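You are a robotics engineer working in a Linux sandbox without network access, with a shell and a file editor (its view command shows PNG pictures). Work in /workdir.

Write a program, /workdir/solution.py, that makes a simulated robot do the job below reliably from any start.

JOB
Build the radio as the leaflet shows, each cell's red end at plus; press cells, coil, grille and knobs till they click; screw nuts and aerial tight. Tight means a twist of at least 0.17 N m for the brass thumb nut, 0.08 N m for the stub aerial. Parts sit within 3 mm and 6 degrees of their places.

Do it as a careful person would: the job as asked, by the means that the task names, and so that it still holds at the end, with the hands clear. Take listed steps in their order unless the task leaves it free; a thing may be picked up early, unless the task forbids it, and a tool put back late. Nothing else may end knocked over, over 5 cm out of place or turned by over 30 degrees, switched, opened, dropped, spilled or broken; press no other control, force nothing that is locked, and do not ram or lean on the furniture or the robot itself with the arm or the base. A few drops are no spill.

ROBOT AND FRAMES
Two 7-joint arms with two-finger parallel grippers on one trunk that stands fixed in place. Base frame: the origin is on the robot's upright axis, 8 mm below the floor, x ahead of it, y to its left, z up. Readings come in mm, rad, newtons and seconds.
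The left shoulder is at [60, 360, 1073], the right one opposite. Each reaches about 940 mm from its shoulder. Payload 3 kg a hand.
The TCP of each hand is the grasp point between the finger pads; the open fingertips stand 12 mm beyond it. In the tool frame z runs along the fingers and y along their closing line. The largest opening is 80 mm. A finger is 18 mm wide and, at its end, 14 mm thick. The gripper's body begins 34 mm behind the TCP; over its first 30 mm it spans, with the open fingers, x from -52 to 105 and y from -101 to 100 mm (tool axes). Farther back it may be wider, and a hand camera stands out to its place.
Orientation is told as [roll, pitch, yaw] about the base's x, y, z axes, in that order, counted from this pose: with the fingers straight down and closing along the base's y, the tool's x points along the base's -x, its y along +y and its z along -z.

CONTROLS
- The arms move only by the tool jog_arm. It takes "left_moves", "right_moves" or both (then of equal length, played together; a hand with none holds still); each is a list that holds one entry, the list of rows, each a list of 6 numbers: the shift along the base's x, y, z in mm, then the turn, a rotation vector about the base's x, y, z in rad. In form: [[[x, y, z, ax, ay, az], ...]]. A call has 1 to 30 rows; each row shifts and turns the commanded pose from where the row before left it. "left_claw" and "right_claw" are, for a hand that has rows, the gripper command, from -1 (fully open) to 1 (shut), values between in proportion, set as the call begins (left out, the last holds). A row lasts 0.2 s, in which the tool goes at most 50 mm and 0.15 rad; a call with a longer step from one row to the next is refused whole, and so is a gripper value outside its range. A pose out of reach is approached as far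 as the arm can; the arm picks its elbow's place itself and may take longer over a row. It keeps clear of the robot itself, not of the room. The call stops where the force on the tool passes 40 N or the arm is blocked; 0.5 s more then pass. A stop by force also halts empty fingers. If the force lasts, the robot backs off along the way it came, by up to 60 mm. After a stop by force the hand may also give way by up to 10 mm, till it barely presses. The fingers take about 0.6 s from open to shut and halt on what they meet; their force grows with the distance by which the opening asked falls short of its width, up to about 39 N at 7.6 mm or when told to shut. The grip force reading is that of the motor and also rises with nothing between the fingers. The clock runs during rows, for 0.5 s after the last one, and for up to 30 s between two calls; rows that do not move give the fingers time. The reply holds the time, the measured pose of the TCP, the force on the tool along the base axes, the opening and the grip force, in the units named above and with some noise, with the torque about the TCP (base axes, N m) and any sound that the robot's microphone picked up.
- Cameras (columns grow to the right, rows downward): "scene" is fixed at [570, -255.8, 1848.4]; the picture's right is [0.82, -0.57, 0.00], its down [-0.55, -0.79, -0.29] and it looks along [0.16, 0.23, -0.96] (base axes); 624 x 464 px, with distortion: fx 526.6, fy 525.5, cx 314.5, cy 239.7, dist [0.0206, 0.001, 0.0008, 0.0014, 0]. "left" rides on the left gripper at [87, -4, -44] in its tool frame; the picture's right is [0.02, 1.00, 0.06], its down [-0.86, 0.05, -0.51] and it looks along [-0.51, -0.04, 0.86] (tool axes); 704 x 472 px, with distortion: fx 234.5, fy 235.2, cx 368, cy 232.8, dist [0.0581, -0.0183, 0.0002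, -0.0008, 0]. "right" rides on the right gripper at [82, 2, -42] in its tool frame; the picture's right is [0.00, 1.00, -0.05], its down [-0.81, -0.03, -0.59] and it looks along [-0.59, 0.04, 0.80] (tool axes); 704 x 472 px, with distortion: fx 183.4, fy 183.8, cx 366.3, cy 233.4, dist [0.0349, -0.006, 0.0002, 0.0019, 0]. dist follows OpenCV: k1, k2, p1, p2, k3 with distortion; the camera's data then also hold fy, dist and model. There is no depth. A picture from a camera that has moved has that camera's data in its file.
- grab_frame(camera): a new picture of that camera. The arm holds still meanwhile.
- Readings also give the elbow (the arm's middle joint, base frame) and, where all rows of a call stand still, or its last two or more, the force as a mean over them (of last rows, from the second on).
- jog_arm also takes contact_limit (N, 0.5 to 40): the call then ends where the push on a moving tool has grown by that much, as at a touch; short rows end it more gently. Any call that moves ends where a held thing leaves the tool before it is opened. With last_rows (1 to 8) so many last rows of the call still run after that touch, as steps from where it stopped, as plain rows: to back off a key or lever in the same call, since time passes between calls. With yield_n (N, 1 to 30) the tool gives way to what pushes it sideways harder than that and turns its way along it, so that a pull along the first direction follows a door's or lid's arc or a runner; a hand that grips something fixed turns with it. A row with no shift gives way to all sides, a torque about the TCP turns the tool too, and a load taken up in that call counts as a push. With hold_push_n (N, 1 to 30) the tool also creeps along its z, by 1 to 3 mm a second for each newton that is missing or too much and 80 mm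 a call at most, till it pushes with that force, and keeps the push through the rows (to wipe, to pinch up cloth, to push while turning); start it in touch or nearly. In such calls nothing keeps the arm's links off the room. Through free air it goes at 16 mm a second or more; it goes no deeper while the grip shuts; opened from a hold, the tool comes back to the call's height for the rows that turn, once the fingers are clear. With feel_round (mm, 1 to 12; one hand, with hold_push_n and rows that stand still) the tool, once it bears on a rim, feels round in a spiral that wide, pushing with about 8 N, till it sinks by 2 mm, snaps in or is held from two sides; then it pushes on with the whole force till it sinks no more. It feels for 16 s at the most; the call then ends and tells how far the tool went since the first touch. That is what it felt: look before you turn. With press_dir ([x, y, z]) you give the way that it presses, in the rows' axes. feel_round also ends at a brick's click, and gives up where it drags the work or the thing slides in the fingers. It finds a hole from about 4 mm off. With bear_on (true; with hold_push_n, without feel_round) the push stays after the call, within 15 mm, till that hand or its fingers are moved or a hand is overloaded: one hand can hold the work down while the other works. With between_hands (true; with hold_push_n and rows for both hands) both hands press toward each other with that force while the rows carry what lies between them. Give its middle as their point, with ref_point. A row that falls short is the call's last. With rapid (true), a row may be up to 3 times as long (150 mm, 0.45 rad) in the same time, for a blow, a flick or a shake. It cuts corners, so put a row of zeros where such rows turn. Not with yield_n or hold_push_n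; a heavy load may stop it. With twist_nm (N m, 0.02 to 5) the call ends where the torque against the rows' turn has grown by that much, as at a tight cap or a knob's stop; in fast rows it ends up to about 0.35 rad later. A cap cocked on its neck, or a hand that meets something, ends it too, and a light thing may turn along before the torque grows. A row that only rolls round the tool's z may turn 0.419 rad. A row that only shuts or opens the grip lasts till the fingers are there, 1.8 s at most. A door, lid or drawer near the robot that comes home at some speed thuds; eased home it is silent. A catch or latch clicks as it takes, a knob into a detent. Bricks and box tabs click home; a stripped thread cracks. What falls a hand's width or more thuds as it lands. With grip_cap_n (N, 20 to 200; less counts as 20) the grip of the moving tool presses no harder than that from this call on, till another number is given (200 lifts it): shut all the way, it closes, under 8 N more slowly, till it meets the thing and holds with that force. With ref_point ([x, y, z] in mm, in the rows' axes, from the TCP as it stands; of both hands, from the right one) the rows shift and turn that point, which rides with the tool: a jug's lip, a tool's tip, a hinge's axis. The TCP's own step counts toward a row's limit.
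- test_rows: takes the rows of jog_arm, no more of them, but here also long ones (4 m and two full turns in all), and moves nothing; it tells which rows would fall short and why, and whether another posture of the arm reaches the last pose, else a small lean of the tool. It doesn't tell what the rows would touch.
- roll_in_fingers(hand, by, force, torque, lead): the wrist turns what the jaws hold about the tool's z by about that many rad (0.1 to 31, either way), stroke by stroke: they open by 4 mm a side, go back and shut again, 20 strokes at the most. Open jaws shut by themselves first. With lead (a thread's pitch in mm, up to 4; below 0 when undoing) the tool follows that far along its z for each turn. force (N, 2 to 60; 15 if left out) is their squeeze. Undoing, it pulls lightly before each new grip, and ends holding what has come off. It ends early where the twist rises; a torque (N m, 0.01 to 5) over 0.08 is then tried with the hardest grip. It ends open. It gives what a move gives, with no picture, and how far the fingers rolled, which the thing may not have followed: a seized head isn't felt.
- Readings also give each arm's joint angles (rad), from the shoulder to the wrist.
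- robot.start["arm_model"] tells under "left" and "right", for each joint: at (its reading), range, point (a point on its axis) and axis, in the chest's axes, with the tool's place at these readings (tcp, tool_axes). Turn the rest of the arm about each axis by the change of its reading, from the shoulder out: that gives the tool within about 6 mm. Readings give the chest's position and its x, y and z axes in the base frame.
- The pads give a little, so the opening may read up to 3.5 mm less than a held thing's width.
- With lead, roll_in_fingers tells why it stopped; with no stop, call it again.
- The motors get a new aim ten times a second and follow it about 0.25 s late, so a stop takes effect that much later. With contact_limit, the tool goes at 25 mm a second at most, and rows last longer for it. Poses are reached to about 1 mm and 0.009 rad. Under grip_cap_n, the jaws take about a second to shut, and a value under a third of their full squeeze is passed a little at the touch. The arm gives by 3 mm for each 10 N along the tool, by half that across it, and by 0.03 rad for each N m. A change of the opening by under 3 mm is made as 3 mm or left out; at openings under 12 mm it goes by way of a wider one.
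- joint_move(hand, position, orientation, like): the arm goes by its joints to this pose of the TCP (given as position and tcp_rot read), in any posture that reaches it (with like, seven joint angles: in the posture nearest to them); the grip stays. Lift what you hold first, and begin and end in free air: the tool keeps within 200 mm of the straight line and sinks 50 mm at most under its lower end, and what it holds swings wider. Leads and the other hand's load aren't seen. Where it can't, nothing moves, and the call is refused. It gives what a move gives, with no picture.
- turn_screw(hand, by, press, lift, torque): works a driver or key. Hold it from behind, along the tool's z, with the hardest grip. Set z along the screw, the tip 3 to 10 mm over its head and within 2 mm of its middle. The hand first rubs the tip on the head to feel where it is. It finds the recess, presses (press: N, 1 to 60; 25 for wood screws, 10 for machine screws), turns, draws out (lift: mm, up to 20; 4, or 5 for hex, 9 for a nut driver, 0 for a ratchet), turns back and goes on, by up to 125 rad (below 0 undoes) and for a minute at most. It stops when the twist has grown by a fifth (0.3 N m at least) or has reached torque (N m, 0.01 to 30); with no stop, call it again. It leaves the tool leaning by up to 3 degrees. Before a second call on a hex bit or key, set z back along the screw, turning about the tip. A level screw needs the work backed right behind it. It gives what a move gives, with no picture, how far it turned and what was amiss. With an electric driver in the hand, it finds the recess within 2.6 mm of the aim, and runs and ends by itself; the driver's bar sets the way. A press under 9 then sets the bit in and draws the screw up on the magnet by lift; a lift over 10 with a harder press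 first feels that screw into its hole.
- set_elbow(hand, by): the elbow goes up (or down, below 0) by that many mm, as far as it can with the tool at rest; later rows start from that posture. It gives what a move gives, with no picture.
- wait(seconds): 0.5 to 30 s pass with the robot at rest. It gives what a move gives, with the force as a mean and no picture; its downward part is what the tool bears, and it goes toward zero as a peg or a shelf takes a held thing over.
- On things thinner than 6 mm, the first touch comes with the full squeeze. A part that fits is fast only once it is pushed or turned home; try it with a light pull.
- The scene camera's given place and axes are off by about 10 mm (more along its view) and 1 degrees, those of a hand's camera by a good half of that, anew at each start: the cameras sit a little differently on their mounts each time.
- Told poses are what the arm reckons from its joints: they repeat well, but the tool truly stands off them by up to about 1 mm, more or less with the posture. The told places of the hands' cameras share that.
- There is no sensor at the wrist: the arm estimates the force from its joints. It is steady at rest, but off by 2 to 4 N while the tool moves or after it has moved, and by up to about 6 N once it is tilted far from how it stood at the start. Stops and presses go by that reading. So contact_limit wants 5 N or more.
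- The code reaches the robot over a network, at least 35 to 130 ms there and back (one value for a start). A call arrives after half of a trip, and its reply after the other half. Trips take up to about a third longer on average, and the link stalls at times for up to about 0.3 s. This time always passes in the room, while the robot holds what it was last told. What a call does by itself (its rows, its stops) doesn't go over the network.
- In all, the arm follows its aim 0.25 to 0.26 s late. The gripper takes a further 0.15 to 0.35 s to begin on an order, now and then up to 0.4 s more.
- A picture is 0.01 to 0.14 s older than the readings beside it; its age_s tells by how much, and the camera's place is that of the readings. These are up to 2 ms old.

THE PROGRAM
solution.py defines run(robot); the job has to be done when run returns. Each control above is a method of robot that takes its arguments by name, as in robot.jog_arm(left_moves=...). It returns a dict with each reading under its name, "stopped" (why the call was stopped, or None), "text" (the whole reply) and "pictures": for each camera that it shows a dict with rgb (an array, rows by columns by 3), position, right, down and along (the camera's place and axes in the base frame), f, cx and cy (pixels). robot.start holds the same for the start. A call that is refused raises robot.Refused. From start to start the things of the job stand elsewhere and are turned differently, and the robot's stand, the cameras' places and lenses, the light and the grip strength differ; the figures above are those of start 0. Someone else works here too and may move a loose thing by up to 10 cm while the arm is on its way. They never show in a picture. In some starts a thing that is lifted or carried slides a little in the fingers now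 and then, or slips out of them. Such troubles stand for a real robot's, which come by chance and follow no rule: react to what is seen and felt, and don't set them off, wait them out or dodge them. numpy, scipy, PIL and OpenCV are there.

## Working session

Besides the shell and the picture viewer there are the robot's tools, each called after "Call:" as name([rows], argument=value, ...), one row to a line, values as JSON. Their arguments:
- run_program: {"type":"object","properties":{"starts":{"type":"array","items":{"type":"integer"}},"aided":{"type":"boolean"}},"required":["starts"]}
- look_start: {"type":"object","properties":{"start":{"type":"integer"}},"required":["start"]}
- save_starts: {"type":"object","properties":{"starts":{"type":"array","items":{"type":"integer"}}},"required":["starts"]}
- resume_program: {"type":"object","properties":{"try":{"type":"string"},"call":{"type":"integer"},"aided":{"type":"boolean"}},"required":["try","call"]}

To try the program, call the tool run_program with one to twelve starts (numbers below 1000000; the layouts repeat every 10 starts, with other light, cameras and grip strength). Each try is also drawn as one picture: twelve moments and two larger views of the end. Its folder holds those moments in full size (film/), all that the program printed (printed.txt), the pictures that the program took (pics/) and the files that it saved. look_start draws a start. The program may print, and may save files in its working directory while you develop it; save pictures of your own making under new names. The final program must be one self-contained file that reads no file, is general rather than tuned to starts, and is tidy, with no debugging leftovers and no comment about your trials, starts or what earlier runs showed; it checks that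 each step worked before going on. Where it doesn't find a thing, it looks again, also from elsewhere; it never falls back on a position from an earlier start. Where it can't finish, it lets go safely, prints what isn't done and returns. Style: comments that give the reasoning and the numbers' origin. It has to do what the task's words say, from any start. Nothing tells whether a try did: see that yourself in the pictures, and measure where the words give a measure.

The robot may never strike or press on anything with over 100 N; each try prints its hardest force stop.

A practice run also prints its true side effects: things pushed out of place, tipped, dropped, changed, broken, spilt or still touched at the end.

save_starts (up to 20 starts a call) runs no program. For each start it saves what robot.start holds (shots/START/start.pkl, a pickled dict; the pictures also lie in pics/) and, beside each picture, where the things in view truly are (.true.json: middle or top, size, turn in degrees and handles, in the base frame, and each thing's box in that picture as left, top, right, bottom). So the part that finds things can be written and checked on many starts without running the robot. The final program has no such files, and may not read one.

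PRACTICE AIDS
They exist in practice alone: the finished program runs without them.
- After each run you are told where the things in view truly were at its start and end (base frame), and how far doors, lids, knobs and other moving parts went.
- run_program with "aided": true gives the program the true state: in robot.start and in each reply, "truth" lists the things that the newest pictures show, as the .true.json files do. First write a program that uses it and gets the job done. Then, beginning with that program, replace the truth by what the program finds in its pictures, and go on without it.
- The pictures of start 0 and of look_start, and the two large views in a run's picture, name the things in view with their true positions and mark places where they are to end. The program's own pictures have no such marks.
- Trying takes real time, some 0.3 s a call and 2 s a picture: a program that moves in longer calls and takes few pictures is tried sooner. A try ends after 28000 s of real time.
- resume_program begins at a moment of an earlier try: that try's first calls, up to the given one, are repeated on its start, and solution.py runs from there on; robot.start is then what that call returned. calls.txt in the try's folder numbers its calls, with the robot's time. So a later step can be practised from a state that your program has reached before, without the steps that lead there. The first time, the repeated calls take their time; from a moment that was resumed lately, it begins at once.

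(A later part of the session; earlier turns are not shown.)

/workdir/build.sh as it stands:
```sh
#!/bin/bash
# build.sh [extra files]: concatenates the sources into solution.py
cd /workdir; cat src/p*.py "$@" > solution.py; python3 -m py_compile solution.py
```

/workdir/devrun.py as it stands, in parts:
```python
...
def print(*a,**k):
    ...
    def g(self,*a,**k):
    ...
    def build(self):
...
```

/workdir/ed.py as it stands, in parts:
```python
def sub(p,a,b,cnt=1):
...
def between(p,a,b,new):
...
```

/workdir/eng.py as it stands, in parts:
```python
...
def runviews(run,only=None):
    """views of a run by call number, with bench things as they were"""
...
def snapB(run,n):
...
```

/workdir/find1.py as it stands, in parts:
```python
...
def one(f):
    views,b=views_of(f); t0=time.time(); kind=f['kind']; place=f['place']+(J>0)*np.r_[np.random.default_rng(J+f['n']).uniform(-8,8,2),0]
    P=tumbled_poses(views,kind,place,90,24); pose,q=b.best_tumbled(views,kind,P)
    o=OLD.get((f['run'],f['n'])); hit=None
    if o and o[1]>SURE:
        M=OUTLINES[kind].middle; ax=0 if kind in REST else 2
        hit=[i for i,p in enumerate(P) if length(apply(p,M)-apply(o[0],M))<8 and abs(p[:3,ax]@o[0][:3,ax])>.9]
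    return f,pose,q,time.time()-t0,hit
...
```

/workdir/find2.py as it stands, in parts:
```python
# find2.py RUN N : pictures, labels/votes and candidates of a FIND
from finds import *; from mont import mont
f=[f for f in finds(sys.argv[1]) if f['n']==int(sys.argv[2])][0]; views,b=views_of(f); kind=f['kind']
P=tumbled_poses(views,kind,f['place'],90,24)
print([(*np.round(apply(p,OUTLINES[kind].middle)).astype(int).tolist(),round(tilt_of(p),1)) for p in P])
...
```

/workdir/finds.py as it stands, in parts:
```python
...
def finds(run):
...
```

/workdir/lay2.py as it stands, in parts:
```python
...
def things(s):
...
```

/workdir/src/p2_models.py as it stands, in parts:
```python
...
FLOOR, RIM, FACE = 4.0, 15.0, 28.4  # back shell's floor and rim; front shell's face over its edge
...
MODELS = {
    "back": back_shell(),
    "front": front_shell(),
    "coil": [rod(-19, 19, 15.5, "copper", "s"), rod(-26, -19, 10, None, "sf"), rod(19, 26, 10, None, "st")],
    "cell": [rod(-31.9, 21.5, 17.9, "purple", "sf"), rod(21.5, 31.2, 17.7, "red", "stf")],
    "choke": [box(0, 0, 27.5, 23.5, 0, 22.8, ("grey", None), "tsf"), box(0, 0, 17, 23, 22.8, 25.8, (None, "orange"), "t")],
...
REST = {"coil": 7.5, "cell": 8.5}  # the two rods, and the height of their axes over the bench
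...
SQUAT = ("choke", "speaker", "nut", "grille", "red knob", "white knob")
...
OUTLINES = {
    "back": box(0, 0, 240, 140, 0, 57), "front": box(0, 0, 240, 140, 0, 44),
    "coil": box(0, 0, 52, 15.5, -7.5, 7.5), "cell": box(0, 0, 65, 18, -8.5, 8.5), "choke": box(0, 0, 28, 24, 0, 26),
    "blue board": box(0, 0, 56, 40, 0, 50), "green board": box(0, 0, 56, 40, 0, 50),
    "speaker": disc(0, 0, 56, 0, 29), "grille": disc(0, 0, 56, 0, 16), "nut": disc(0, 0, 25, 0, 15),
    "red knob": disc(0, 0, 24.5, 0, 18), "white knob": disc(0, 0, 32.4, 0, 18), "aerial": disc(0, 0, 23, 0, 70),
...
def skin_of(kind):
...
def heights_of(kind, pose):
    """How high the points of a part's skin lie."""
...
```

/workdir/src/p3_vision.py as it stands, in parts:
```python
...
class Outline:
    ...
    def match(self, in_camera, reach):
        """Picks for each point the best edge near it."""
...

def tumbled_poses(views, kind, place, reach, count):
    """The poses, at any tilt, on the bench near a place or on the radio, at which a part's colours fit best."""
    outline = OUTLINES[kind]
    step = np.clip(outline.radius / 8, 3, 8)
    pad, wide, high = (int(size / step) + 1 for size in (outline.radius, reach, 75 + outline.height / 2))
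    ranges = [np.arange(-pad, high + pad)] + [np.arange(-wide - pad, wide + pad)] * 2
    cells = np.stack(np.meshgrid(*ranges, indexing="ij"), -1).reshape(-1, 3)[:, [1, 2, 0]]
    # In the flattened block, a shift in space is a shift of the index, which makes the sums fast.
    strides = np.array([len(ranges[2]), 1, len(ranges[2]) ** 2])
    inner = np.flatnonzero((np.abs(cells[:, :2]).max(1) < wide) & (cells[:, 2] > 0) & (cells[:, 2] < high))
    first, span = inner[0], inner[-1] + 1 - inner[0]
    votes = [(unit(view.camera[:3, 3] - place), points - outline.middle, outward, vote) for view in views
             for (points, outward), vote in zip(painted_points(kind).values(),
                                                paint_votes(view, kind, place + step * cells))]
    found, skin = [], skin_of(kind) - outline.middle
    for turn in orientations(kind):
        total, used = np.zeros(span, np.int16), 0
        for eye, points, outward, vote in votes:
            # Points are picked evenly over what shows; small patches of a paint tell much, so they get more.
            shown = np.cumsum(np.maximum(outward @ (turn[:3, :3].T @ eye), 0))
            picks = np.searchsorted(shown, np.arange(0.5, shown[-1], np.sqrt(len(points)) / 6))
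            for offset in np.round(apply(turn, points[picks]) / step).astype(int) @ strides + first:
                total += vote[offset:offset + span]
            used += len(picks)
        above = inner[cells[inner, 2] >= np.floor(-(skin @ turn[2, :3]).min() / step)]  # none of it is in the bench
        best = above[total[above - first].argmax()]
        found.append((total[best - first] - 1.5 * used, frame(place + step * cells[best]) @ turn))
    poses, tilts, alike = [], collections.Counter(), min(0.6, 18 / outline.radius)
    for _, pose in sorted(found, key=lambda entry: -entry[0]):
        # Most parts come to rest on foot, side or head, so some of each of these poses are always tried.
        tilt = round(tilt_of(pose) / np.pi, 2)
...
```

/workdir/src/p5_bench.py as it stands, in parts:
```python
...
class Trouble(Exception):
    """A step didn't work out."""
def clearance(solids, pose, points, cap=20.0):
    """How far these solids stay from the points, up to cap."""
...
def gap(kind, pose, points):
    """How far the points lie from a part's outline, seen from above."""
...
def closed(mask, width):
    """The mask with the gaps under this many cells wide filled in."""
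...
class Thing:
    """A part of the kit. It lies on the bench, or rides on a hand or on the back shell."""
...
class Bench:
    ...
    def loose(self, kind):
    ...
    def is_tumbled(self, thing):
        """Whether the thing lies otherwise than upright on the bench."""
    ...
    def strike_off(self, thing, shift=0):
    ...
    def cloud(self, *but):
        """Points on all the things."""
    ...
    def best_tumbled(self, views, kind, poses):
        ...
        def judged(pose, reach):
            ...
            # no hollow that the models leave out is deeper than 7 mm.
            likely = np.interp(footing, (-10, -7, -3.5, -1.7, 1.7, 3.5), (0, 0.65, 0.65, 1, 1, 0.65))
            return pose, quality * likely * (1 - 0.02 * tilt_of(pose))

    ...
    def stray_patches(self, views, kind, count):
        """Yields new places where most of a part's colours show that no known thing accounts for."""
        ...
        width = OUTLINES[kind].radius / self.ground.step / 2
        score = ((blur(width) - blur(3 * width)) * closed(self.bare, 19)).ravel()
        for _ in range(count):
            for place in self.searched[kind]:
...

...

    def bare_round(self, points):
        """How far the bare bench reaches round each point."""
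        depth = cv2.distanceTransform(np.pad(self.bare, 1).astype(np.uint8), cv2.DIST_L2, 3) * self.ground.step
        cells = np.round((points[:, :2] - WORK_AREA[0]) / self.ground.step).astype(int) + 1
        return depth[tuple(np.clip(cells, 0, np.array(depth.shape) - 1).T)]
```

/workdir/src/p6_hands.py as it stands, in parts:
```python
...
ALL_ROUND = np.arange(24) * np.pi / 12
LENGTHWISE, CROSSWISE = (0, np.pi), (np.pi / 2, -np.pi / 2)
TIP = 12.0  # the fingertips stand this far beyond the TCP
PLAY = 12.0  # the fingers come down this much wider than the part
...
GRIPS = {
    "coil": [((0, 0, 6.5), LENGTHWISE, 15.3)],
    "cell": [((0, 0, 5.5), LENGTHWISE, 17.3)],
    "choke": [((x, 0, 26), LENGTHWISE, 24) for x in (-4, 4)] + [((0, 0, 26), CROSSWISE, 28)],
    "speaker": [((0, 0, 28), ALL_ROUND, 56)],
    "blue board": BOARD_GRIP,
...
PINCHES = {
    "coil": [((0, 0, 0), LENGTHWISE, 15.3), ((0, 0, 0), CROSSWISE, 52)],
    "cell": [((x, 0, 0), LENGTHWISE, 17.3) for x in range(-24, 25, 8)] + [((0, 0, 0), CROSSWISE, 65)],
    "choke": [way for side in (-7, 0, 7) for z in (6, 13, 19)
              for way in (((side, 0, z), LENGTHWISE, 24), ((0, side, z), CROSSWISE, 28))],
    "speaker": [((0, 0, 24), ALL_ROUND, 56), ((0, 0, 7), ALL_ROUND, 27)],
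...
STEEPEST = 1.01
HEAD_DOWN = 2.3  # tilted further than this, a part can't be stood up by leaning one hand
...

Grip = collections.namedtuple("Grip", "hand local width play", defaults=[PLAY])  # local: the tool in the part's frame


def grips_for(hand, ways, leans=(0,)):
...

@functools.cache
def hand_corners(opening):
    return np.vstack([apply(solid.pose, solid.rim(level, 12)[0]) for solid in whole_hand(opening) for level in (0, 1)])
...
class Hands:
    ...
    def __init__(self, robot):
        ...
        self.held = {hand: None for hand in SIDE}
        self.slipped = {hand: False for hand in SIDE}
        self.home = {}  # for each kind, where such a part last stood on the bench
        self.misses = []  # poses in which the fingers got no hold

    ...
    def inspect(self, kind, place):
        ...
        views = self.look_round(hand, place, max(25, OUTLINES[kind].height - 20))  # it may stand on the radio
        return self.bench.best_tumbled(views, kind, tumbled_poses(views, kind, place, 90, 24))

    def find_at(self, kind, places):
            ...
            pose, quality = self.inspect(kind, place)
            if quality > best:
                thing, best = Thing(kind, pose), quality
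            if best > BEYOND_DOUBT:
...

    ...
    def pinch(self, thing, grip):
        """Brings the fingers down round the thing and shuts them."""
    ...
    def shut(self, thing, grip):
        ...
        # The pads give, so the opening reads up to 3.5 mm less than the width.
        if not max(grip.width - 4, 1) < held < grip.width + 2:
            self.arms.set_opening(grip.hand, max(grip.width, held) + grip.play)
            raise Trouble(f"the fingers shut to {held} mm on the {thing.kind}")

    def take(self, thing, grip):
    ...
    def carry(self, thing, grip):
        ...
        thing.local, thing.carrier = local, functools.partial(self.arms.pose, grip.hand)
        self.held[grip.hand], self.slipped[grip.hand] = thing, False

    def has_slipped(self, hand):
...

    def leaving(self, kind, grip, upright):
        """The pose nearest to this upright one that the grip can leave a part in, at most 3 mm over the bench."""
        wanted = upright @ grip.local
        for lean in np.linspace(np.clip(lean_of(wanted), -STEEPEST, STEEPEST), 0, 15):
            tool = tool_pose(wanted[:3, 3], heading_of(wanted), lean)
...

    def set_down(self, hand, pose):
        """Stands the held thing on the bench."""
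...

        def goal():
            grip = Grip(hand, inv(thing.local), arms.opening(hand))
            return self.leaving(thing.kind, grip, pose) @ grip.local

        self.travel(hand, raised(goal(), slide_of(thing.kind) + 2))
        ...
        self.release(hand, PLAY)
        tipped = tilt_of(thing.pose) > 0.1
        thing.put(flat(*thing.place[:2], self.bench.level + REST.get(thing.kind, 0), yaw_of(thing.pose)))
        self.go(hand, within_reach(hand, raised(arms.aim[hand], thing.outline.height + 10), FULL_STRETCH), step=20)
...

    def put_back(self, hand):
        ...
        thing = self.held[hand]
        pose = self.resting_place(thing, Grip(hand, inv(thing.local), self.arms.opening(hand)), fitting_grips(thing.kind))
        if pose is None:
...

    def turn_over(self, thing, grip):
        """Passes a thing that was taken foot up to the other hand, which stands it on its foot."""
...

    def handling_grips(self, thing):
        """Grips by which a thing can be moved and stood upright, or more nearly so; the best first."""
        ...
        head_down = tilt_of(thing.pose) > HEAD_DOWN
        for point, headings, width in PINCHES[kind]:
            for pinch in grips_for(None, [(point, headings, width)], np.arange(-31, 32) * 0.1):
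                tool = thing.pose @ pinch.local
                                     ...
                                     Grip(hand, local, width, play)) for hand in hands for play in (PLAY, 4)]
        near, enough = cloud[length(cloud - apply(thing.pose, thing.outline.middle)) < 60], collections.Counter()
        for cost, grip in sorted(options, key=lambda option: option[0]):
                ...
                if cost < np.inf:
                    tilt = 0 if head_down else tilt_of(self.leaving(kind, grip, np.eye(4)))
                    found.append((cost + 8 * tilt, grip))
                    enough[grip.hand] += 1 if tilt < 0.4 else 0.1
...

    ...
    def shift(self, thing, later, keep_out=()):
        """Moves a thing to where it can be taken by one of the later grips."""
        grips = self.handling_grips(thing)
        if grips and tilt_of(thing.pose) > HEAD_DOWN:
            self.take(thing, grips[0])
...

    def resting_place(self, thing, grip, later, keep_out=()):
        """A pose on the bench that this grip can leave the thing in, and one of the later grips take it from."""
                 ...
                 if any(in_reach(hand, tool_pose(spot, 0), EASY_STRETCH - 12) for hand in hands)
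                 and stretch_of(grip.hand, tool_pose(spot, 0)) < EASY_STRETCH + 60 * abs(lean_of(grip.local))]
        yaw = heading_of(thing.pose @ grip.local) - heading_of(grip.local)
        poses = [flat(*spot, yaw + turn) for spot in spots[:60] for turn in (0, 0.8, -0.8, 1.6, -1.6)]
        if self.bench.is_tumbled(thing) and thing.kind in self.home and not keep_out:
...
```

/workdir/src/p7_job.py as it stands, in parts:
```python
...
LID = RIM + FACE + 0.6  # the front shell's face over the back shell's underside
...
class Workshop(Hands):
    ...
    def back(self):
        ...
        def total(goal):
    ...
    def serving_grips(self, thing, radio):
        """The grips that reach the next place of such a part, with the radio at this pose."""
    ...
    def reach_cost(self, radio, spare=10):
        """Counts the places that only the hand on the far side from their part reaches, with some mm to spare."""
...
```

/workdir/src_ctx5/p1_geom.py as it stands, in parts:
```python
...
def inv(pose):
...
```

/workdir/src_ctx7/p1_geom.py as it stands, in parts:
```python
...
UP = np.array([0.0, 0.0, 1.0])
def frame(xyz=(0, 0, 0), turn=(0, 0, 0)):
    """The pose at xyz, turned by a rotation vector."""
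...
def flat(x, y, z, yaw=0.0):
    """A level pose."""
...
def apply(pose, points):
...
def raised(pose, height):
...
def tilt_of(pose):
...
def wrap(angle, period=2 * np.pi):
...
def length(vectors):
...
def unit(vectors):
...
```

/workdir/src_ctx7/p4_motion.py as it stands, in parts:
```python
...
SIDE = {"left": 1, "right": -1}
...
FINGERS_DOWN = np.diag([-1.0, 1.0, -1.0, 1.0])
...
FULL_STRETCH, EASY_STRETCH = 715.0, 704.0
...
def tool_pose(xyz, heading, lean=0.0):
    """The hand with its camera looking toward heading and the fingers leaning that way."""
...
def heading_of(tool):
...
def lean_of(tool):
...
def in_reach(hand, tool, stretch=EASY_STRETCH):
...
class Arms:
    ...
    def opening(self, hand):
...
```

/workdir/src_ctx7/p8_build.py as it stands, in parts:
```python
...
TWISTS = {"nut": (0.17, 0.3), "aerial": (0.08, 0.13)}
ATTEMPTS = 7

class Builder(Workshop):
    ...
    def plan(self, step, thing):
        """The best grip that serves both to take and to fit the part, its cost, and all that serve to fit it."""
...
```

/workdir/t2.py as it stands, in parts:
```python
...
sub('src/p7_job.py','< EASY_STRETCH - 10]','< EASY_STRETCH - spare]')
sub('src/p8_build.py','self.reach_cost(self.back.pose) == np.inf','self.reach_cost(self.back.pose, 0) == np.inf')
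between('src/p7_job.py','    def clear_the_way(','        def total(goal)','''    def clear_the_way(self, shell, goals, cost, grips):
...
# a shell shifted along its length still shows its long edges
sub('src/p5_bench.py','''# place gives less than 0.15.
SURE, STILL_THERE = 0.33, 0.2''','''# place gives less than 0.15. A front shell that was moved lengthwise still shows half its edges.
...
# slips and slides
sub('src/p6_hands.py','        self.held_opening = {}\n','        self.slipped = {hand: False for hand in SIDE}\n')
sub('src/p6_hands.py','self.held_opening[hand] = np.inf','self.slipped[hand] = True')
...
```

```bash
cd /workdir && python3 - <<'E'
from ed import *
sub('src/p6_hands.py','''@functools.cache
def hand_corners''','''def pinches_of(kind):
    """Yields each grip by which a part can be moved, and how far its closing line may slope."""
    leans = np.arange(-31, 32) * 0.1
    for way in PINCHES[kind]:
        # A round part always offers a level closing line.
        yield from ((grip, 0.2 if way[1] is ALL_ROUND else 0.6) for grip in grips_for(None, [way], leans))
    if kind in SQUAT + ("aerial",):  # lying along a wall, these can only be taken by foot and top
        height = heights_of(kind, np.eye(4)).max()
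        for grip in grips_for(None, [((0, 0, 0), LENGTHWISE, height)], leans):
            yield grip._replace(local=frame(UP * height / 2, (np.pi / 2, 0, 0)) @ grip.local), 0.6


def is_by_ends(grip):
    return abs(grip.local[2, 1]) > 0.7


@functools.cache
def hand_corners''')
between('src/p6_hands.py','        for point, headings, width in PINCHES[kind]:\n            for pinch','        near, enough =','''        for pinch, steepest in pinches_of(kind):
            point, tool = pinch.local[:3, 3], thing.pose @ pinch.local
            lean, slope = lean_of(tool), abs(tool[2, 1])
            if abs(lean) > STEEPEST or slope > steepest:
                continue
            # The hand should stand about along the part's upright: from its top, or from its foot if that is up.
            askew = np.pi / 2 if is_by_ends(pinch) else abs(wrap(lean_of(pinch.local) + np.pi * head_down) + 0.2)
            cost = (2 * abs(lean) + 3 * slope + 6 * max(0, askew - (0.2 if head_down else 0.7))
                    + length(point - thing.outline.middle) / 15 + (abs(pinch.width - GRIPS[kind][0][2]) > 5))
            hands = [hand for hand in SIDE if in_reach(hand, raised(tool, 10), FULL_STRETCH + 4)]
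            # Rising keeps the tips off the ground; 2 mm short of the tips, the pads still hold.
            for rise, aside in itertools.product((3, 7, 10), (0, -5, 5)):
                local = inv(thing.pose) @ raised(tool, rise) @ frame((aside, 0, 0))
                if abs(apply(inv(local), point)[0]) < 7.5:
                    options += [(cost + 0.025 * rise ** 2 + 0.3 * abs(aside) + 1.5 * (play < PLAY),
                                 Grip(hand, local, pinch.width, play)) for hand in hands for play in (PLAY, 4)]
''')
sub('src/p6_hands.py','''        wanted = upright @ grip.local
''','''        wanted = upright @ (FINGERS_DOWN if is_by_ends(grip) else grip.local)
''')
sub('src/p6_hands.py','''- heading_of(grip.local)
        poses''','''- (0 if is_by_ends(grip) else heading_of(grip.local))
        poses''')
sub('src/p8_build.py','ATTEMPTS = 7','ATTEMPTS = 12')
E
cat > mc1.py <<'E'
# grip availability for synthetic resting poses near the radio
from eng import *; import sys,time,pickle
from multiprocessing import Pool
def rest(B,kind,pose):
    pose=raised(pose,B.bench.level+75-heights_of(kind,pose).min()); cloud=B.bench.cloud()
    while True:
        c=min(clearance(MODELS[kind],pose,cloud),heights_of(kind,pose).min()-B.bench.level)
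        if c<0.3: return pose
        pose=raised(pose,-c)
def one(seed):
    rng=np.random.default_rng(seed); S=sorted(glob.glob('runs/028_*/snap*.pkl')); s=S[rng.integers(len(S))]
    B=snapB(s.split('/')[1],int(s[-8:-4])); b=B.bench; step=B.todo[0]; kind=step.kind
    if kind=='front' or not b.loose(kind) or len(sys.argv)>2 and kind not in sys.argv[2:]: return
    if B.reach_cost(B.back.pose,0)==np.inf: return
    t=b.loose(kind)[0]; b.things.remove(t); B.home[kind]=t.pose
    seat=(B.back.pose@step.seat)[:3,3]; cloud=b.cloud()
    for _ in range(30):
        xy=t.place+(seat-t.place)*rng.random()+rng.normal(0,25,3)
        tilt=0 if kind in REST else rng.choice([0,{'aerial':1.65,'speaker':.9,'red knob':1.69,'white knob':1.69,'blue board':1.9,'green board':1.9,'grille':np.pi}.get(kind,np.pi/2),np.pi if kind in SQUAT else 0],p=[.3,.55,.15])
        pose=rest(B,kind,flat(*xy,rng.uniform(0,6.28))@frame(turn=(tilt,0,0)))
        h=heights_of(kind,pose).min()-b.level
        if min(abs(h-np.array([0,FLOOR,LID])))>1: continue
        if h>40 and gap('front',B.back.pose,apply(pose,OUTLINES[kind].middle)[None])[0]>-2 or h>40 and B.cover is B.back: continue
        if rng.random()<.5:  # slides till it touches
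            way=unit(np.r_[(seat-t.place)[:2],0])
            for _ in range(20):
                if clearance(MODELS[kind],raised(frame(2*way)@pose,1),cloud)<0.3: break
                pose=frame(2*way)@pose
            if h>40 and gap('front',B.back.pose,apply(pose,OUTLINES[kind].middle)[None])[0]>-2: continue
        break
    else: return
    t=Thing(kind,pose); b.things.append(t)
    if not b.is_tumbled(t) and B.plan(step,t)[0]: return seed,kind,'direct',0,None
    res=[]; B.take=lambda t,g: res.append('ends' if is_by_ends(g) else 'ok'); B.set_down=B.turn_over=lambda *a:0; t0=time.time()
    try: B.shift(t,B.serving_grips(t,B.back.pose))
    except Trouble: res.append('NOPLACE' if B.handling_grips(t) else 'NOGRIP')
    return seed,kind,res[0],time.time()-t0,(np.round(apply(inv(B.back.pose)@pose,OUTLINES[kind].middle)).astype(int).tolist(),np.round(pose[:2,3]).tolist(),round(float(tilt),1))
if __name__=='__main__':
    with Pool(2) as p: R=[r for r in p.map(one,range(int(sys.argv[1])),1) if r]
    for k in sorted({r[1] for r in R}): print(k,dict(collections.Counter(r[2] for r in R if r[1]==k)))
    for r in [r for r in R if r[2][0]=='N'][:25]: print(r[:3],*r[4])
    print('time',max(r[3] for r in R))
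E
OMP_NUM_THREADS=1 timeout 570 python3 -u mc1.py 500
```

```text
aerial {'direct': 7, 'ok': 15, 'ends': 3, 'NOGRIP': 1}
blue board {'direct': 10, 'NOGRIP': 1, 'ok': 19}
cell {'direct': 40, 'ok': 43, 'NOGRIP': 2}
choke {'direct': 12, 'ok': 28, 'ends': 1}
coil {'ok': 11, 'NOGRIP': 8, 'direct': 11}
green board {'ok': 23, 'direct': 9, 'NOGRIP': 3}
grille {'ok': 25, 'direct': 3, 'NOGRIP': 1}
nut {'ok': 47, 'ends': 5, 'NOGRIP': 4, 'direct': 10}
red knob {'ok': 19, 'ends': 5, 'direct': 5, 'NOGRIP': 4}
speaker {'ok': 21, 'direct': 12}
white knob {'ok': 27, 'direct': 9, 'ends': 3, 'NOGRIP': 1}
(54, 'nut', 'NOGRIP') [54, 83, 12] [759.0, -14.0] 1.6
(59, 'green board', 'NOGRIP') [-209, -20, 10] [741.0, 255.0] 1.9
(65, 'coil', 'NOGRIP') [-149, 11, 7] [649.0, 150.0] 0.0
(70, 'nut', 'NOGRIP') [133, 53, 12] [765.0, -195.0] 1.6
(103, 'blue board', 'NOGRIP') [-74, 199, 10] [816.0, 124.0] 1.9
(116, 'red knob', 'NOGRIP') [136, 26, 11] [658.0, -130.0] 1.7
(160, 'grille', 'NOGRIP') [-147, 275, 8] [923.0, 116.0] 0.0
(176, 'nut', 'NOGRIP') [134, 1, 12] [648.0, -132.0] 1.6
(186, 'coil', 'NOGRIP') [-103, 17, 12] [668.0, 71.0] 0.0
(213, 'coil', 'NOGRIP') [-141, 13, 7] [652.0, 141.0] 0.0
(243, 'red knob', 'NOGRIP') [25, -84, 11] [592.0, -54.0] 1.7
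(254, 'green board', 'NOGRIP') [-197, 198, 10] [874.0, 262.0] 1.9
(257, 'coil', 'NOGRIP') [2, -86, 7] [613.0, 77.0] 0.0
(262, 'aerial', 'NOGRIP') [8, -7, 54] [689.0, -28.0] 1.6
(287, 'cell', 'NOGRIP') [-90, -5, 13] [711.0, 150.0] 0.0
(296, 'coil', 'NOGRIP') [135, -51, 7] [624.0, -86.0] 0.0
(301, 'red knob', 'NOGRIP') [135, -33, 11] [600.0, -129.0] 1.7
(308, 'green board', 'NOGRIP') [-169, 140, 10] [805.0, 91.0] 1.9
(363, 'coil', 'NOGRIP') [137, -18, 7] [655.0, -96.0] 0.0
(387, 'cell', 'NOGRIP') [-94, -1, 13] [674.0, 32.0] 0.0
(389, 'coil', 'NOGRIP') [-101, 26, 12] [665.0, 101.0] 0.0
(443, 'coil', 'NOGRIP') [-79, 30, 12] [669.0, 80.0] 0.0
(455, 'nut', 'NOGRIP') [-48, -80, 11] [617.0, 45.0] 1.6
(473, 'white knob', 'NOGRIP') [-139, -9, 15] [670.0, 188.0] 1.7
(490, 'red knob', 'NOGRIP') [-134, -47, 11] [647.0, 79.0] 1.7
time 13.242154121398926
```

```bash
cd /workdir && python3 - <<'E'
from ed import *
between('src/p6_hands.py','def pinches_of(kind):','@functools.cache\ndef hand_corners','''def square_pinches(thing):
    """Yields the grips, with their costs, that hold a thing as it lies and can stand it more nearly upright."""
    head_down = tilt_of(thing.pose) > HEAD_DOWN
    for point, headings, width in PINCHES[thing.kind]:
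        for grip in grips_for(None, [(point, headings, width)], np.arange(-31, 32) * 0.1):
            slope = abs((thing.pose @ grip.local)[2, 1])
            if slope < (0.2 if headings is ALL_ROUND else 0.6):  # a round part always offers a level closing line
                # The hand should stand about along the part's upright: from its top, or from its foot if that is up.
                askew = abs(wrap(lean_of(grip.local) + np.pi * head_down) + 0.2)
                yield grip, (3 * slope + 6 * max(0, askew - (0.2 if head_down else 0.7))
                             + length(point - thing.outline.middle) / 15 + (abs(width - GRIPS[thing.kind][0][2]) > 5))


def rough_pinches(thing):
    """The same for grips across a thing in any direction. It may turn as the fingers shut."""
    skin, stance = apply(thing.pose, skin_of(thing.kind)), frame(-thing.place) @ thing.pose
    points = [apply(thing.pose, point) for point, _, _ in PINCHES[thing.kind] if thing.kind not in SQUAT]
    for point, heading, lean in itertools.product([skin.mean(0)] + points, ALL_ROUND, np.arange(-3, 4) * 0.3):
        tool = tool_pose(point, heading, lean)
        x, y, z = apply(inv(tool), skin).T
        across = y[(np.abs(x) < 9) & (np.abs(z) < TIP)]  # what lies between the pads
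        if np.ptp(across) < 72:
            tool = tool @ frame((0, (across.min() + across.max()) / 2, 0))
            yield (Grip(None, inv(thing.pose) @ tool, np.ptp(across), stance=stance),
                   np.ptp(across) / 10 + length(point - skin.mean(0)) / 15)


''')
sub('src/p6_hands.py','''Grip = collections.namedtuple("Grip", "hand local width play", defaults=[PLAY])  # local: the tool in the part's frame
''','''# local: the tool in the part's frame; stance: how the part is to lie when it is put down.
UPRIGHT = np.eye(4)
Grip = collections.namedtuple("Grip", "hand local width play stance", defaults=[PLAY, UPRIGHT])
''')
between('src/p6_hands.py','    def handling_grips(','        near, enough =','''    def handling_grips(self, thing, pinches):
        """Those of these pinches, shifted a little, that a hand has room for; the best first."""
        kind, cloud, options, found = thing.kind, self.bench.cloud(), [], []
        for pinch, cost in pinches(thing):
            tool = thing.pose @ pinch.local
            lean = abs(lean_of(tool))
            hands = [hand for hand in SIDE if lean < STEEPEST and in_reach(hand, raised(tool, 10), FULL_STRETCH + 4)]
            # Rising keeps the tips off the ground; 2 mm short of the tips, the pads still hold.
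            for hand, rise, aside in itertools.product(hands, (3, 7, 10), (0, -5, 5)):
                local = inv(thing.pose) @ raised(tool, rise) @ frame((aside, 0, 0))
                if abs((inv(local) @ pinch.local)[0, 3]) < 7.5:
                    options += [(cost + 2 * lean + 0.025 * rise ** 2 + 0.3 * abs(aside) + 1.5 * (play < PLAY),
                                 pinch._replace(hand=hand, local=local, play=play)) for play in (PLAY, 4)]
''')
sub('src/p6_hands.py','''                    tilt = 0 if head_down else tilt_of(self.leaving(kind, grip, np.eye(4)))
''','''                    righting = grip.stance is UPRIGHT and tilt_of(thing.pose) < HEAD_DOWN
                    tilt = tilt_of(self.leaving(kind, grip, UPRIGHT)) if righting else 0
''')
sub('src/p6_hands.py','''        wanted = upright @ (FINGERS_DOWN if is_by_ends(grip) else grip.local)
''','''        wanted = place @ grip.stance @ grip.local
''')
sub('src/p6_hands.py','''    def leaving(self, kind, grip, upright):
        """The pose nearest to this upright one that the grip can leave a part in, at most 3 mm over the bench."""''','''    def leaving(self, kind, grip, place):
        """The pose nearest to its stance that a grip can leave a part in, at most 3 mm over the bench."""''')
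sub('src/p6_hands.py','- (0 if is_by_ends(grip) else heading_of(grip.local))','- heading_of(grip.stance @ grip.local)')
sub('src/p6_hands.py','60 * abs(lean_of(grip.local))]','60 * abs(lean_of(grip.stance @ grip.local))]')
sub('src/p6_hands.py','''    "coil": [((0, 0, 0), LENGTHWISE, 15.3), ((0, 0, 0), CROSSWISE, 52)],''','''    "coil": [((x, 0, 0), LENGTHWISE, 15.3) for x in range(-16, 17, 8)] + [((0, 0, 0), CROSSWISE, 52)],''')
sub('src/p6_hands.py','''        if not max(grip.width - 4, 1) < held < grip.width + 2:
''','''        if not max(grip.width - 4 if grip.stance is UPRIGHT else 2, 1) < held < grip.width + 2:
''')
sub('src/p6_hands.py','''        self.held[grip.hand], self.slipped[grip.hand] = thing, False
''','''        self.held[grip.hand], self.stance[grip.hand], self.slipped[grip.hand] = thing, grip.stance, False

    def grip_of(self, hand):
        return Grip(hand, inv(self.held[hand].local), self.arms.opening(hand), stance=self.stance[hand])
''')
sub('src/p6_hands.py','''        self.slipped = {hand: False for hand in SIDE}
''','''        self.stance = {hand: UPRIGHT for hand in SIDE}
        self.slipped = {hand: False for hand in SIDE}
''')
sub('src/p6_hands.py','''            grip = Grip(hand, inv(thing.local), arms.opening(hand))
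            return self.leaving(thing.kind, grip, pose) @ grip.local
''','''            return self.leaving(thing.kind, self.grip_of(hand), pose) @ inv(thing.local)
''')
sub('src/p6_hands.py','tipped = tilt_of(thing.pose) > 0.1\n','tipped = tilt_of(thing.pose) > 0.1 or self.stance[hand] is not UPRIGHT\n')
sub('src/p6_hands.py','Grip(hand, inv(thing.local), self.arms.opening(hand)), fitting_grips','self.grip_of(hand), fitting_grips')
between('src/p6_hands.py','        grips = self.handling_grips(thing)\n','    def resting_place','''        for pinches in (square_pinches, rough_pinches):
            grips = self.handling_grips(thing, pinches)
            if grips and pinches is square_pinches and tilt_of(thing.pose) > HEAD_DOWN:
                self.take(thing, grips[0])
                return self.turn_over(thing, grips[0])
            tried = collections.Counter()
            for grip in grips:
                tried[grip.hand] += 1
                pose = self.resting_place(thing, grip, later, keep_out) if tried[grip.hand] < 3 else None
                if pose is not None:
                    self.take(thing, grip)
                    return self.set_down(grip.hand, pose)
        self.bench.strike_off(thing)  # it may have been seen wrongly, so it is looked for afresh
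        raise Trouble(f"there is no way to move the {thing.kind}")

''')
sub('mc1.py',"'ends' if is_by_ends(g) else 'ok'","'rough' if g.stance is not UPRIGHT else 'ok'")
sub('mc1.py',"B.handling_grips(t)","B.handling_grips(t,square_pinches)+B.handling_grips(t,rough_pinches)")
E
OMP_NUM_THREADS=1 timeout 578 python3 -u mc1.py 500
```

```text
aerial {'direct': 7, 'ok': 15, 'rough': 4}
blue board {'direct': 10, 'rough': 1, 'ok': 19}
cell {'direct': 40, 'ok': 43, 'rough': 2}
choke {'direct': 12, 'ok': 28, 'rough': 1}
coil {'ok': 16, 'rough': 2, 'direct': 11, 'NOGRIP': 1}
green board {'ok': 23, 'direct': 9, 'rough': 3}
grille {'ok': 25, 'direct': 3, 'NOGRIP': 1}
nut {'ok': 47, 'rough': 9, 'direct': 10}
red knob {'ok': 20, 'rough': 8, 'direct': 5}
speaker {'ok': 21, 'direct': 12}
white knob {'ok': 28, 'direct': 9, 'rough': 3}
(160, 'grille', 'NOGRIP') [-147, 275, 8] [923.0, 116.0] 0.0
(389, 'coil', 'NOGRIP') [-101, 26, 12] [665.0, 101.0] 0.0
time 41.19432473182678
```

```bash
cd /workdir
cat > res.sh <<'E'
#!/bin/bash
cd /workdir; printf "\nresume('/workdir/runs/$1/snap%04d.pkl')\n" $2 > /tmp/res.py; ./build.sh devrun.py /tmp/res.py
E
chmod +x res.sh; ./res.sh 029_start1200 1002; ls runs/029_start1200/snap1002.pkl; sed -n '1001,1004p' runs/029_start1200/calls.txt | cut -c1-100
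```

```text
runs/029_start1200/snap1002.pkl
1001 1820.1 s jog_arm
1002 1820.1 s grab_frame
1003 1841.0 s jog_arm
1004 1845.0 s jog_arm
```

Call:
resume_program(try="029_start1200", call=1002)

```text
start 1200: the program ran to its end; ended at 2970 s after 493 calls; force stops 0; side effects: none; picture: runs/030_start1200/film.png
truly, at the start (base frame, mm): radio back shell middle [747.0, -40.0, 766.0], turned -104.0 degrees; red choke middle [652.0, -223.0, 751.0], turned 122.0 degrees; round radio speaker middle [793.0, 118.0, 752.0], turned -81.0 degrees; blue radio board middle [784.0, 281.0, 762.0], turned -101.0 degrees; green radio board middle [846.0, 207.0, 762.0], turned -83.0 degrees; radio front shell middle [901.0, -325.0, 759.0], turned -118.0 degrees; copper aerial coil middle [645.0, 253.0, 745.0], turned -68.0 degrees; purple laptop cell middle [600.0, 155.0, 746.0], turned -112.0 degrees; purple laptop cell middle [675.0, 170.0, 746.0], turned -102.0 degrees; brass thumb nut middle [629.0, -187.0, 745.0], turned -92.0 degrees; brass thumb nut middle [594.0, -290.0, 745.0], turned -104.0 degrees; black speaker grille middle [906.0, 108.0, 745.0], turned -114.0 degrees; red radio knob middle [736.0, 136.0, 746.0], turned -97.0 degrees; white radio knob middle [766.0, -273.0, 746.0], turned -51.0 degrees; stub aerial middle [658.0, -371.0, 772.0], turned -116.0 degrees
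truly, at the end (base frame, mm): radio back shell middle [652.0, -35.0, 766.0], turned -91.0 degrees; radio front shell middle [653.0, -35.0, 775.0], turned -91.0 degrees; brass thumb nut middle [703.0, -138.0, 790.0], turned -134.0 degrees; brass thumb nut middle [602.0, 68.0, 790.0], turned -102.0 degrees; black speaker grille middle [654.0, 27.0, 788.0], turned 17.0 degrees; red radio knob middle [616.0, -47.0, 792.0], turned -83.0 degrees; white radio knob middle [616.0, -112.0, 792.0], turned -6.0 degrees; stub aerial middle [704.0, 65.0, 819.0], turned 102.0 degrees; round silver motor middle [630.0, -574.0, 764.0], turned -84.0 degrees; teal block battery middle [730.0, -577.0, 761.0], turned -50.0 degrees; white phone charger middle [717.0, -659.0, 751.0], turned -158.0 degrees; green screwdriver middle [804.0, -491.0, 749.0], turned -9.0 degrees; porcelain lamp holder middle [802.0, 636.0, 752.0], turned -108.0 degrees; tall blue capacitor middle [834.0, -683.0, 758.0], turned -67.0 degrees; porcelain lamp holder middle [831.0, 491.0, 752.0], turned -66.0 degrees; black lamp collar middle [857.0, 580.0, 752.0], turned -96.0 degrees
[1002] Trying again: there is no way to move the aerial.
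[1062] Trying again: the aerial isn't to be seen.
[1126] Trying again: the aerial isn't to be seen.
[1185] Trying again: the aerial isn't to be seen.
[1244] Trying again: the aerial isn't to be seen.
[1313] Trying again: the aerial isn't where it was.
[1367] Trying again: the fingers met something on the way down to the aerial.
[1495] The radio is built.
```

```bash
cd /workdir && grep "#" runs/030_start1200/log.txt | grep -v "radio \[\|REVIEW\|STEP\|height" | cut -c5-130 | head -64
```

```text
 [1002] SHIFT aerial [673.0, 33.0, 749.0]
 [1002] !! Trying again: there is no way to move the aerial.
 [1035] FIND aerial [673.0, 33.0, 738.0] False 0.18 at [657.3, 58.5, 825.3] tilt 2.16
 [1049] FIND aerial [1035.0, -520.0, 738.0] False 0.07 at [1058.4, -647.0, 838.4] tilt 1.82
 [1062] FIND aerial [1005.0, -60.0, 738.0] False 0.24 at [989.9, -74.7, 801.2] tilt 2.19
 [1062] !! Trying again: the aerial isn't to be seen.
 [1097] FIND aerial [673.0, 33.0, 738.0] False 0.2 at [657.8, 58.3, 825.6] tilt 2.17
 [1112] FIND aerial [555.0, -75.0, 738.0] False 0.18 at [617.6, 7.3, 831.7] tilt 2.3
 [1126] FIND aerial [560.0, 255.0, 738.0] False 0.14 at [458.5, 132.1, 768.2] tilt 1.05
 [1126] !! Trying again: the aerial isn't to be seen.
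 [1158] FIND aerial [673.0, 33.0, 738.0] False 0.18 at [632.2, 55.9, 817.6] tilt 2.08
 [1171] FIND aerial [815.0, 340.0, 738.0] False 0.09 at [870.7, 332.8, 794.1] tilt 2.51
 [1185] FIND aerial [815.0, -520.0, 738.0] False 0.03 at [767.0, -596.3, 867.1] tilt 2.81
 [1185] !! Trying again: the aerial isn't to be seen.
 [1218] FIND aerial [673.0, 33.0, 738.0] False 0.0 at [622.7, 14.3, 815.1] tilt 2.25
 [1231] FIND aerial [670.0, 110.0, 738.0] False 0.13 at [641.7, 56.0, 808.3] tilt 1.84
 [1244] FIND aerial [700.0, 330.0, 738.0] False 0.04 at [729.4, 329.5, 798.7] tilt 2.87
 [1244] !! Trying again: the aerial isn't to be seen.
 [1279] FIND aerial [673.0, 33.0, 738.0] False 0.13 at [642.1, 7.3, 787.9] tilt 0.97
 [1292] FIND aerial [555.0, 5.0, 738.0] False 0.12 at [640.0, 11.5, 843.3] tilt 2.99
 [1306] FIND aerial [555.0, -190.0, 738.0] True 0.36 at [471.6, -189.9, 804.0] tilt 2.82
 [1306] SHIFT aerial [472.0, -190.0, 804.0]
 [1306] take aerial left [472.0, -190.0, 804.0] lean 0.28 3.1 [-0.7, 0.7, 31.2]
 [1313] refit aerial [-0.6, 0.1, -0.1] 0.1 at [471.0, -189.7, 803.8] tilt 2.83
 [1313] !! Trying again: the aerial isn't where it was.
 [1344] FIND aerial [472.0, -190.0, 738.0] False 0.1 at [364.4, -195.3, 809.2] tilt 1.28
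 [1357] FIND aerial [730.0, -80.0, 738.0] True 0.57 at [734.9, -132.0, 750.2] tilt 1.69
 [1357] SHIFT aerial [735.0, -132.0, 750.0]
 [1357] take aerial right [735.0, -132.0, 750.0] lean 0.3 2.85 [-6.0, -5.8, 32.9]
 [1361] refit aerial [0.4, 0.8, 0.6] 0.74 at [735.3, -131.2, 750.8] tilt 1.69
 [1364] refit aerial [1.8, -0.0, 0.8] 0.73 at [737.1, -131.2, 751.6] tilt 1.69
 [1364] refit aerial [-0.2, 0.0, 0.1] 0.74 at [736.8, -131.2, 751.7] tilt 1.69
 [1367] !! Trying again: the fingers met something on the way down to the aerial.
 [1389] SHIFT aerial [735.0, -132.0, 750.0]
 [1389] take aerial right [735.0, -132.0, 750.0] lean -0.3 -2.61 [-5.8, -5.9, 32.9]
 [1395] refit aerial [0.0, 0.0, 0.0] 0.0 at [735.5, -132.0, 750.3] tilt 1.67
 [1400] took 70.45404631867308 70.1
 [1405] hold [2.2, -0.1, -1.3] [-0.006, -0.267, -0.016] [0.55, 0.65, 0.2]
 [1421] FIND aerial [658.0, -370.0, 738.0] True 0.69 at [660.8, -370.2, 750.4] tilt 1.68
 [1421] shifted to [658.0, -370.0, 738.0]
 [1421] SHIFT aerial [661.0, -370.0, 750.0]
 [1421] take aerial right [661.0, -370.0, 750.0] lean 0.48 -1.2 [-0.0, 7.0, 33.2]
 [1426] refit aerial [0.2, -0.4, -0.3] 0.74 at [661.0, -370.6, 750.1] tilt 1.67
 [1429] refit aerial [0.5, -0.6, 0.3] 0.75 at [661.6, -371.2, 750.4] tilt 1.68
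 [1429] refit aerial [-0.2, 0.6, -0.0] 0.76 at [661.4, -370.7, 750.4] tilt 1.67
 [1433] took 11.5 10.8
 [1439] hold [-0.0, -0.2, 0.0] [0.0, 0.0, 0.004] [0.79, 0.73, 0.61]
 [1456] FIND aerial [657.0, -365.0, 738.0] True 0.68 at [657.0, -364.5, 737.4] tilt 0.0
 [1456] shifted to [657.0, -365.0, 738.0]
 [1456] take aerial right [657.0, -364.0, 737.0] lean -0.0 -0.0 [0.0, 0.0, 44.0]
 [1460] refit aerial [-0.1, -0.1, -0.2] 0.64
 [1463] refit aerial [0.1, 0.3, -0.2] 0.73
 [1463] refit aerial [0.0, -0.0, -0.1] 0.69
 [1469] took 11.5 10.8
 [1474] hold [-0.2, 0.1, -0.5] [-0.001, 0.0, -0.0] [0.6, 0.65, 0.32]
 [1483] INSERTED aerial calls 14
 [1487] seated aerial [0.3, -0.2, 1.5] 0.64
 [1493] seated aerial [-0.4, 0.4, 0.2] 0.65
 [1495] !! The radio is built.
```

```bash
cd /workdir && python3 - <<'E'
from ed import *
sub('src/p5_bench.py','(-10, -7, -3.5, -1.7, 1.7, 3.5), (0, 0.65, 0.65, 1, 1, 0.65))','(-10, -7, -3.5, -1.7, 1.7, 3.5, 20), (0, 0.65, 0.65, 1, 1, 0.65, 0.3))')
sub('src/p3_vision.py','def tumbled_poses(views, kind, place, reach, count):','def tumbled_poses(views, kind, place, cloud, reach=90, count=24):')
sub('src/p3_vision.py','at any tilt, on the bench near a place or on the radio, at which','at any tilt, on the bench or on the cloud near a place, at which')
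sub('src/p3_vision.py','''    first, span = inner[0], inner[-1] + 1 - inner[0]
''','''    first, span = inner[0], inner[-1] + 1 - inner[0]
    # No part lies higher than what there is under it.
    tops, props = np.zeros((2 * (wide + pad),) * 2), (cloud - place) / step
    props = props[np.abs(props[:, :2]).max(1) < wide + pad]
    np.maximum.at(tops, tuple((props[:, :2] + wide + pad).astype(int).T), props[:, 2])
    tops = cv2.dilate(tops, np.ones((2 * pad + 1,) * 2))[tuple((cells[inner, :2] + wide + pad).T)]
''')
sub('src/p3_vision.py','''        above = inner[cells[inner, 2] >= np.floor(-(skin @ turn[2, :3]).min() / step)]  # none of it is in the bench
        best = above[total[above - first].argmax()]
''','''        feet = cells[inner, 2] + (skin @ turn[2, :3]).min() / step
        resting = inner[(feet > -1) & (feet < tops + 2)]
        best = resting[total[resting - first].argmax()]
''')
sub('src/p6_hands.py','tumbled_poses(views, kind, place, 90, 24)','tumbled_poses(views, kind, place, self.bench.cloud())')
sub('find1.py','tumbled_poses(views,kind,place,90,24)','tumbled_poses(views,kind,place,b.cloud())')
sub('find2.py',"f['place'],90,24)","f['place'],b.cloud())")
E
cat > stray1.py <<'E'
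# rank of the true place among the stray patches, for each successful FIND after an overview
from finds import *; import pickle
from multiprocessing import Pool
def one(f):
    d='runs/'+f['run']; rev=[int(m[1]) for l in open(d+'/log.txt') if (m:=re.match(r'\s+# \[(\d+)\] REVIEW',l)) and int(m[1])<f['n']]
    if not rev or f['n']-rev[-1]>60: return
    K=sorted(int(k[-8:-4]) for k in glob.glob(d+'/view*.pkl')); ns=[k for k in K if k<=rev[-1]][-6:]
    S=[int(k[-8:-4]) for k in glob.glob(d+'/snap*.pkl')]; B=snapB(f['run'],min(S,key=lambda s:abs(s-f['n'])))
    V=runviews(f['run'],ns+f['ns'][:1]); b=B.bench; b.things=V[f['ns'][0]].things
    true=f['at']+(OUTLINES[f['kind']].height>60)*0
    b.last_seen[f['kind']]=np.r_[true[:2]+130*unit(np.random.default_rng(f['n']).normal(size=2)),b.level]
    P=list(b.stray_patches([V[n] for n in ns],f['kind'],12))
    return f['run'],f['n'],f['kind'],next((i for i,p in enumerate(P) if np.abs(p-true)[:2].max()<70),99)
if __name__=='__main__':
    F=[]
    for d in sorted(glob.glob('runs/0[2-9][0-9]_*')):
        r=d.split('/')[-1]
        if r[:3]<'024' or not os.path.exists(d+'/log.txt') or not glob.glob(d+'/pics/*.png'): continue
        F+=[f for f in finds(r) if f['ok'] and f['q']>.39 and (r,f['n'])!=('029_start1200',1002)]
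    with Pool(2) as p: R=[r for r in p.map(one,F,1) if r]
    print(len(R),[r for r in R if r[3]>0])
E
OMP_NUM_THREADS=1 timeout 280 python3 -u stray1.py; python3 - <<'E'
from ed import *
sub('src/p5_bench.py','''        score = ((blur(width) - blur(3 * width)) * closed(self.bare, 19)).ravel()
''','''        score = ((blur(width) - blur(3 * width) + 0.01) * closed(self.bare, 19)).ravel()
        if kind in self.last_seen:  # it seldom gets far
            score /= 1 + (length(points - self.last_seen[kind]) / 170) ** 3
''')
E
OMP_NUM_THREADS=1 timeout 280 python3 -u stray1.py
```

```text
58 [('024_start1100', 231, 'speaker', 1), ('024_start1106', 319, 'front', 1), ('024_start1107', 108, 'choke', 2), ('026_start1108', 653, 'white knob', 6), ('028_start1203', 676, 'white knob', 7), ('028_start1204', 383, 'green board', 1), ('028_start1219', 164, 'cell', 1), ('028_start1219', 338, 'green board', 1), ('029_start1200', 922, 'white knob', 4), ('029_start1202', 882, 'white knob', 5), ('029_start1208', 545, 'blue board', 1), ('030_start1200', 1421, 'aerial', 99)]
58 [('024_start1106', 319, 'front', 1), ('030_start1200', 1421, 'aerial', 4)]
```

```bash
cd /workdir && OMP_NUM_THREADS=1 J=1 timeout 578 python3 -u find1.py no
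```

```text
027_start1108 864 choke old 0.54 [729. -72. 757.] new 0.53 [729. -72. 757.] tilt 3.09 [12, 15, 16, 19, 21, 24, 25]
028_start1204 370 green board old 0.18 [674. 221. 742.] new 0.44 [677. 233. 732.] tilt 0.02 None
029_start1200 1002 aerial old 0.34 [672.  47. 756.] new 0.65 [ 735. -131.  751.] tilt 1.68 [1, 22]
029_start1202 882 white knob old 0.00 [646. -62. 770.] new 0.62 [624. -66. 796.] tilt 1.52 None
029_start1202 1106 aerial old 0.25 [1044.   31.  750.] new 0.31 [1052.    8.  747.] tilt 1.19 None
029_start1202 867 white knob old 0.20 [942. 279. 744.] new 0.33 [961. 255. 749.] tilt 0.92 None
029_start1202 988 aerial old 0.29 [657.  71. 742.] new 0.67 [661.  18. 796.] tilt 0.00 None
029_start1206 253 green board old 0.22 [640. -78. 765.] new 0.72 [643. -92. 744.] tilt 0.01 None
029_start1206 279 green board old 0.13 [ 647. -114.  776.] new 0.69 [642. -92. 744.] tilt 0.02 None
029_start1207 180 coil old 0.37 [ 742. -312.  740.] new 0.38 [ 742. -312.  740.] tilt 0.10 [1]
029_start1208 628 front old 0.61 [705.   5. 762.] new 0.61 [705.   5. 762.] tilt 0.05 []
029_start1209 375 front old 0.56 [761. -11. 759.] new 0.56 [761. -11. 759.] tilt 0.33 []
029_start1209 637 grille old 0.43 [734. 145. 780.] new 0.43 [734. 145. 780.] tilt 0.02 [0, 1, 2, 4, 6, 7, 11, 16, 18]
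030_start1200 1306 aerial old 0.36 [ 472. -190.  804.] new 0.31 [ 478. -171.  800.] tilt 2.67 None
76 found 64 time max 14.5
```

```bash
cd /workdir && python3 - <<'E'
from ed import *
sub('src/p5_bench.py','''    def bare_round(self, points):
        """How far the bare bench reaches round each point."""
        depth = cv2.distanceTransform(np.pad(self.bare, 1).astype(np.uint8), cv2.DIST_L2, 3) * self.ground.step
''','''    def bare_round(self, points, gaps=1):
        """How far the bare bench reaches round each point, over gaps of so many cells."""
        bare = np.pad(closed(self.bare, gaps), 1).astype(np.uint8)
        depth = cv2.distanceTransform(bare, cv2.DIST_L2, 3) * self.ground.step
''')
sub('src/p5_bench.py','''        score = ((blur(width) - blur(3 * width) + 0.01) * closed(self.bare, 19)).ravel()
''','''        score = (blur(width) - blur(3 * width) + 0.01).ravel() * self.over_bench(points)
''')
sub('src/p5_bench.py','''    def bare_round(''','''    def over_bench(self, points):
        """Whether points lie over the bench; a missing part may have left a gap of up to 95 mm in the map."""
        return self.bare_round(points, 19) > 0

    def bare_round(''')
sub('src/p6_hands.py','''            if quality > best:
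''','''            if quality > best and bench.over_bench(pose[None, :3, 3])[0]:
''')
E
./res.sh 029_start1202 1014
```

```text
(no output)
```

Call:
resume_program(try="029_start1202", call=1014)

```text
start 1202: the program ran to its end; ended at 2205 s after 138 calls; force stops 0; side effects: none; picture: runs/031_start1202/film.png
truly, at the start (base frame, mm): radio back shell middle [731.0, -1.0, 765.0], turned -85.0 degrees; red choke middle [693.0, -159.0, 750.0], turned -68.0 degrees; round radio speaker middle [779.0, 185.0, 751.0], turned -90.0 degrees; blue radio board middle [754.0, 301.0, 761.0], turned -78.0 degrees; green radio board middle [847.0, 336.0, 761.0], turned -76.0 degrees; radio front shell middle [839.0, -281.0, 758.0], turned -89.0 degrees; copper aerial coil middle [613.0, 127.0, 744.0], turned -76.0 degrees; purple laptop cell middle [587.0, 253.0, 745.0], turned -105.0 degrees; purple laptop cell middle [699.0, 273.0, 745.0], turned -75.0 degrees; brass thumb nut middle [593.0, -164.0, 744.0], turned -81.0 degrees; brass thumb nut middle [677.0, -230.0, 744.0], turned -106.0 degrees; black speaker grille middle [872.0, 194.0, 744.0], turned -73.0 degrees; red radio knob middle [713.0, -212.0, 745.0], turned -110.0 degrees; white radio knob middle [683.0, 156.0, 745.0], turned -61.0 degrees; stub aerial middle [597.0, -308.0, 771.0], turned -114.0 degrees; teal block battery middle [639.0, -471.0, 760.0], turned -58.0 degrees
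truly, at the end (base frame, mm): radio back shell middle [640.0, 0.0, 765.0], turned -84.0 degrees; radio front shell middle [641.0, 1.0, 774.0], turned -83.0 degrees; brass thumb nut middle [577.0, 96.0, 789.0], turned -84.0 degrees; brass thumb nut middle [703.0, -95.0, 789.0], turned -126.0 degrees; black speaker grille middle [634.0, 62.0, 786.0], turned -80.0 degrees; red radio knob middle [606.0, -16.0, 791.0], turned -133.0 degrees; white radio knob middle [613.0, -81.0, 791.0], turned -63.0 degrees; stub aerial middle [679.0, 106.0, 818.0], turned -86.0 degrees; round silver motor middle [671.0, -556.0, 763.0], turned -140.0 degrees; teal block battery middle [639.0, -471.0, 760.0], turned -58.0 degrees; white phone charger middle [760.0, -583.0, 750.0], turned -62.0 degrees; green screwdriver middle [806.0, -452.0, 748.0], turned 6.0 degrees; tall blue capacitor middle [833.0, -564.0, 757.0], turned -103.0 degrees; blue marker middle [836.0, -509.0, 746.0], turned 13.0 degrees; white pocket tray middle [801.0, -786.0, 747.0], turned -88.0 degrees; dark red scent bottle middle [946.0, -593.0, 770.0], turned -76.0 degrees
[1014] Trying again: the aerial isn't to be seen.
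[1059] Trying again: the aerial isn't to be seen.
[1152] The radio is built.
```

```bash
cd /workdir && ./res.sh 029_start1208 995
```

```text
(no output)
```

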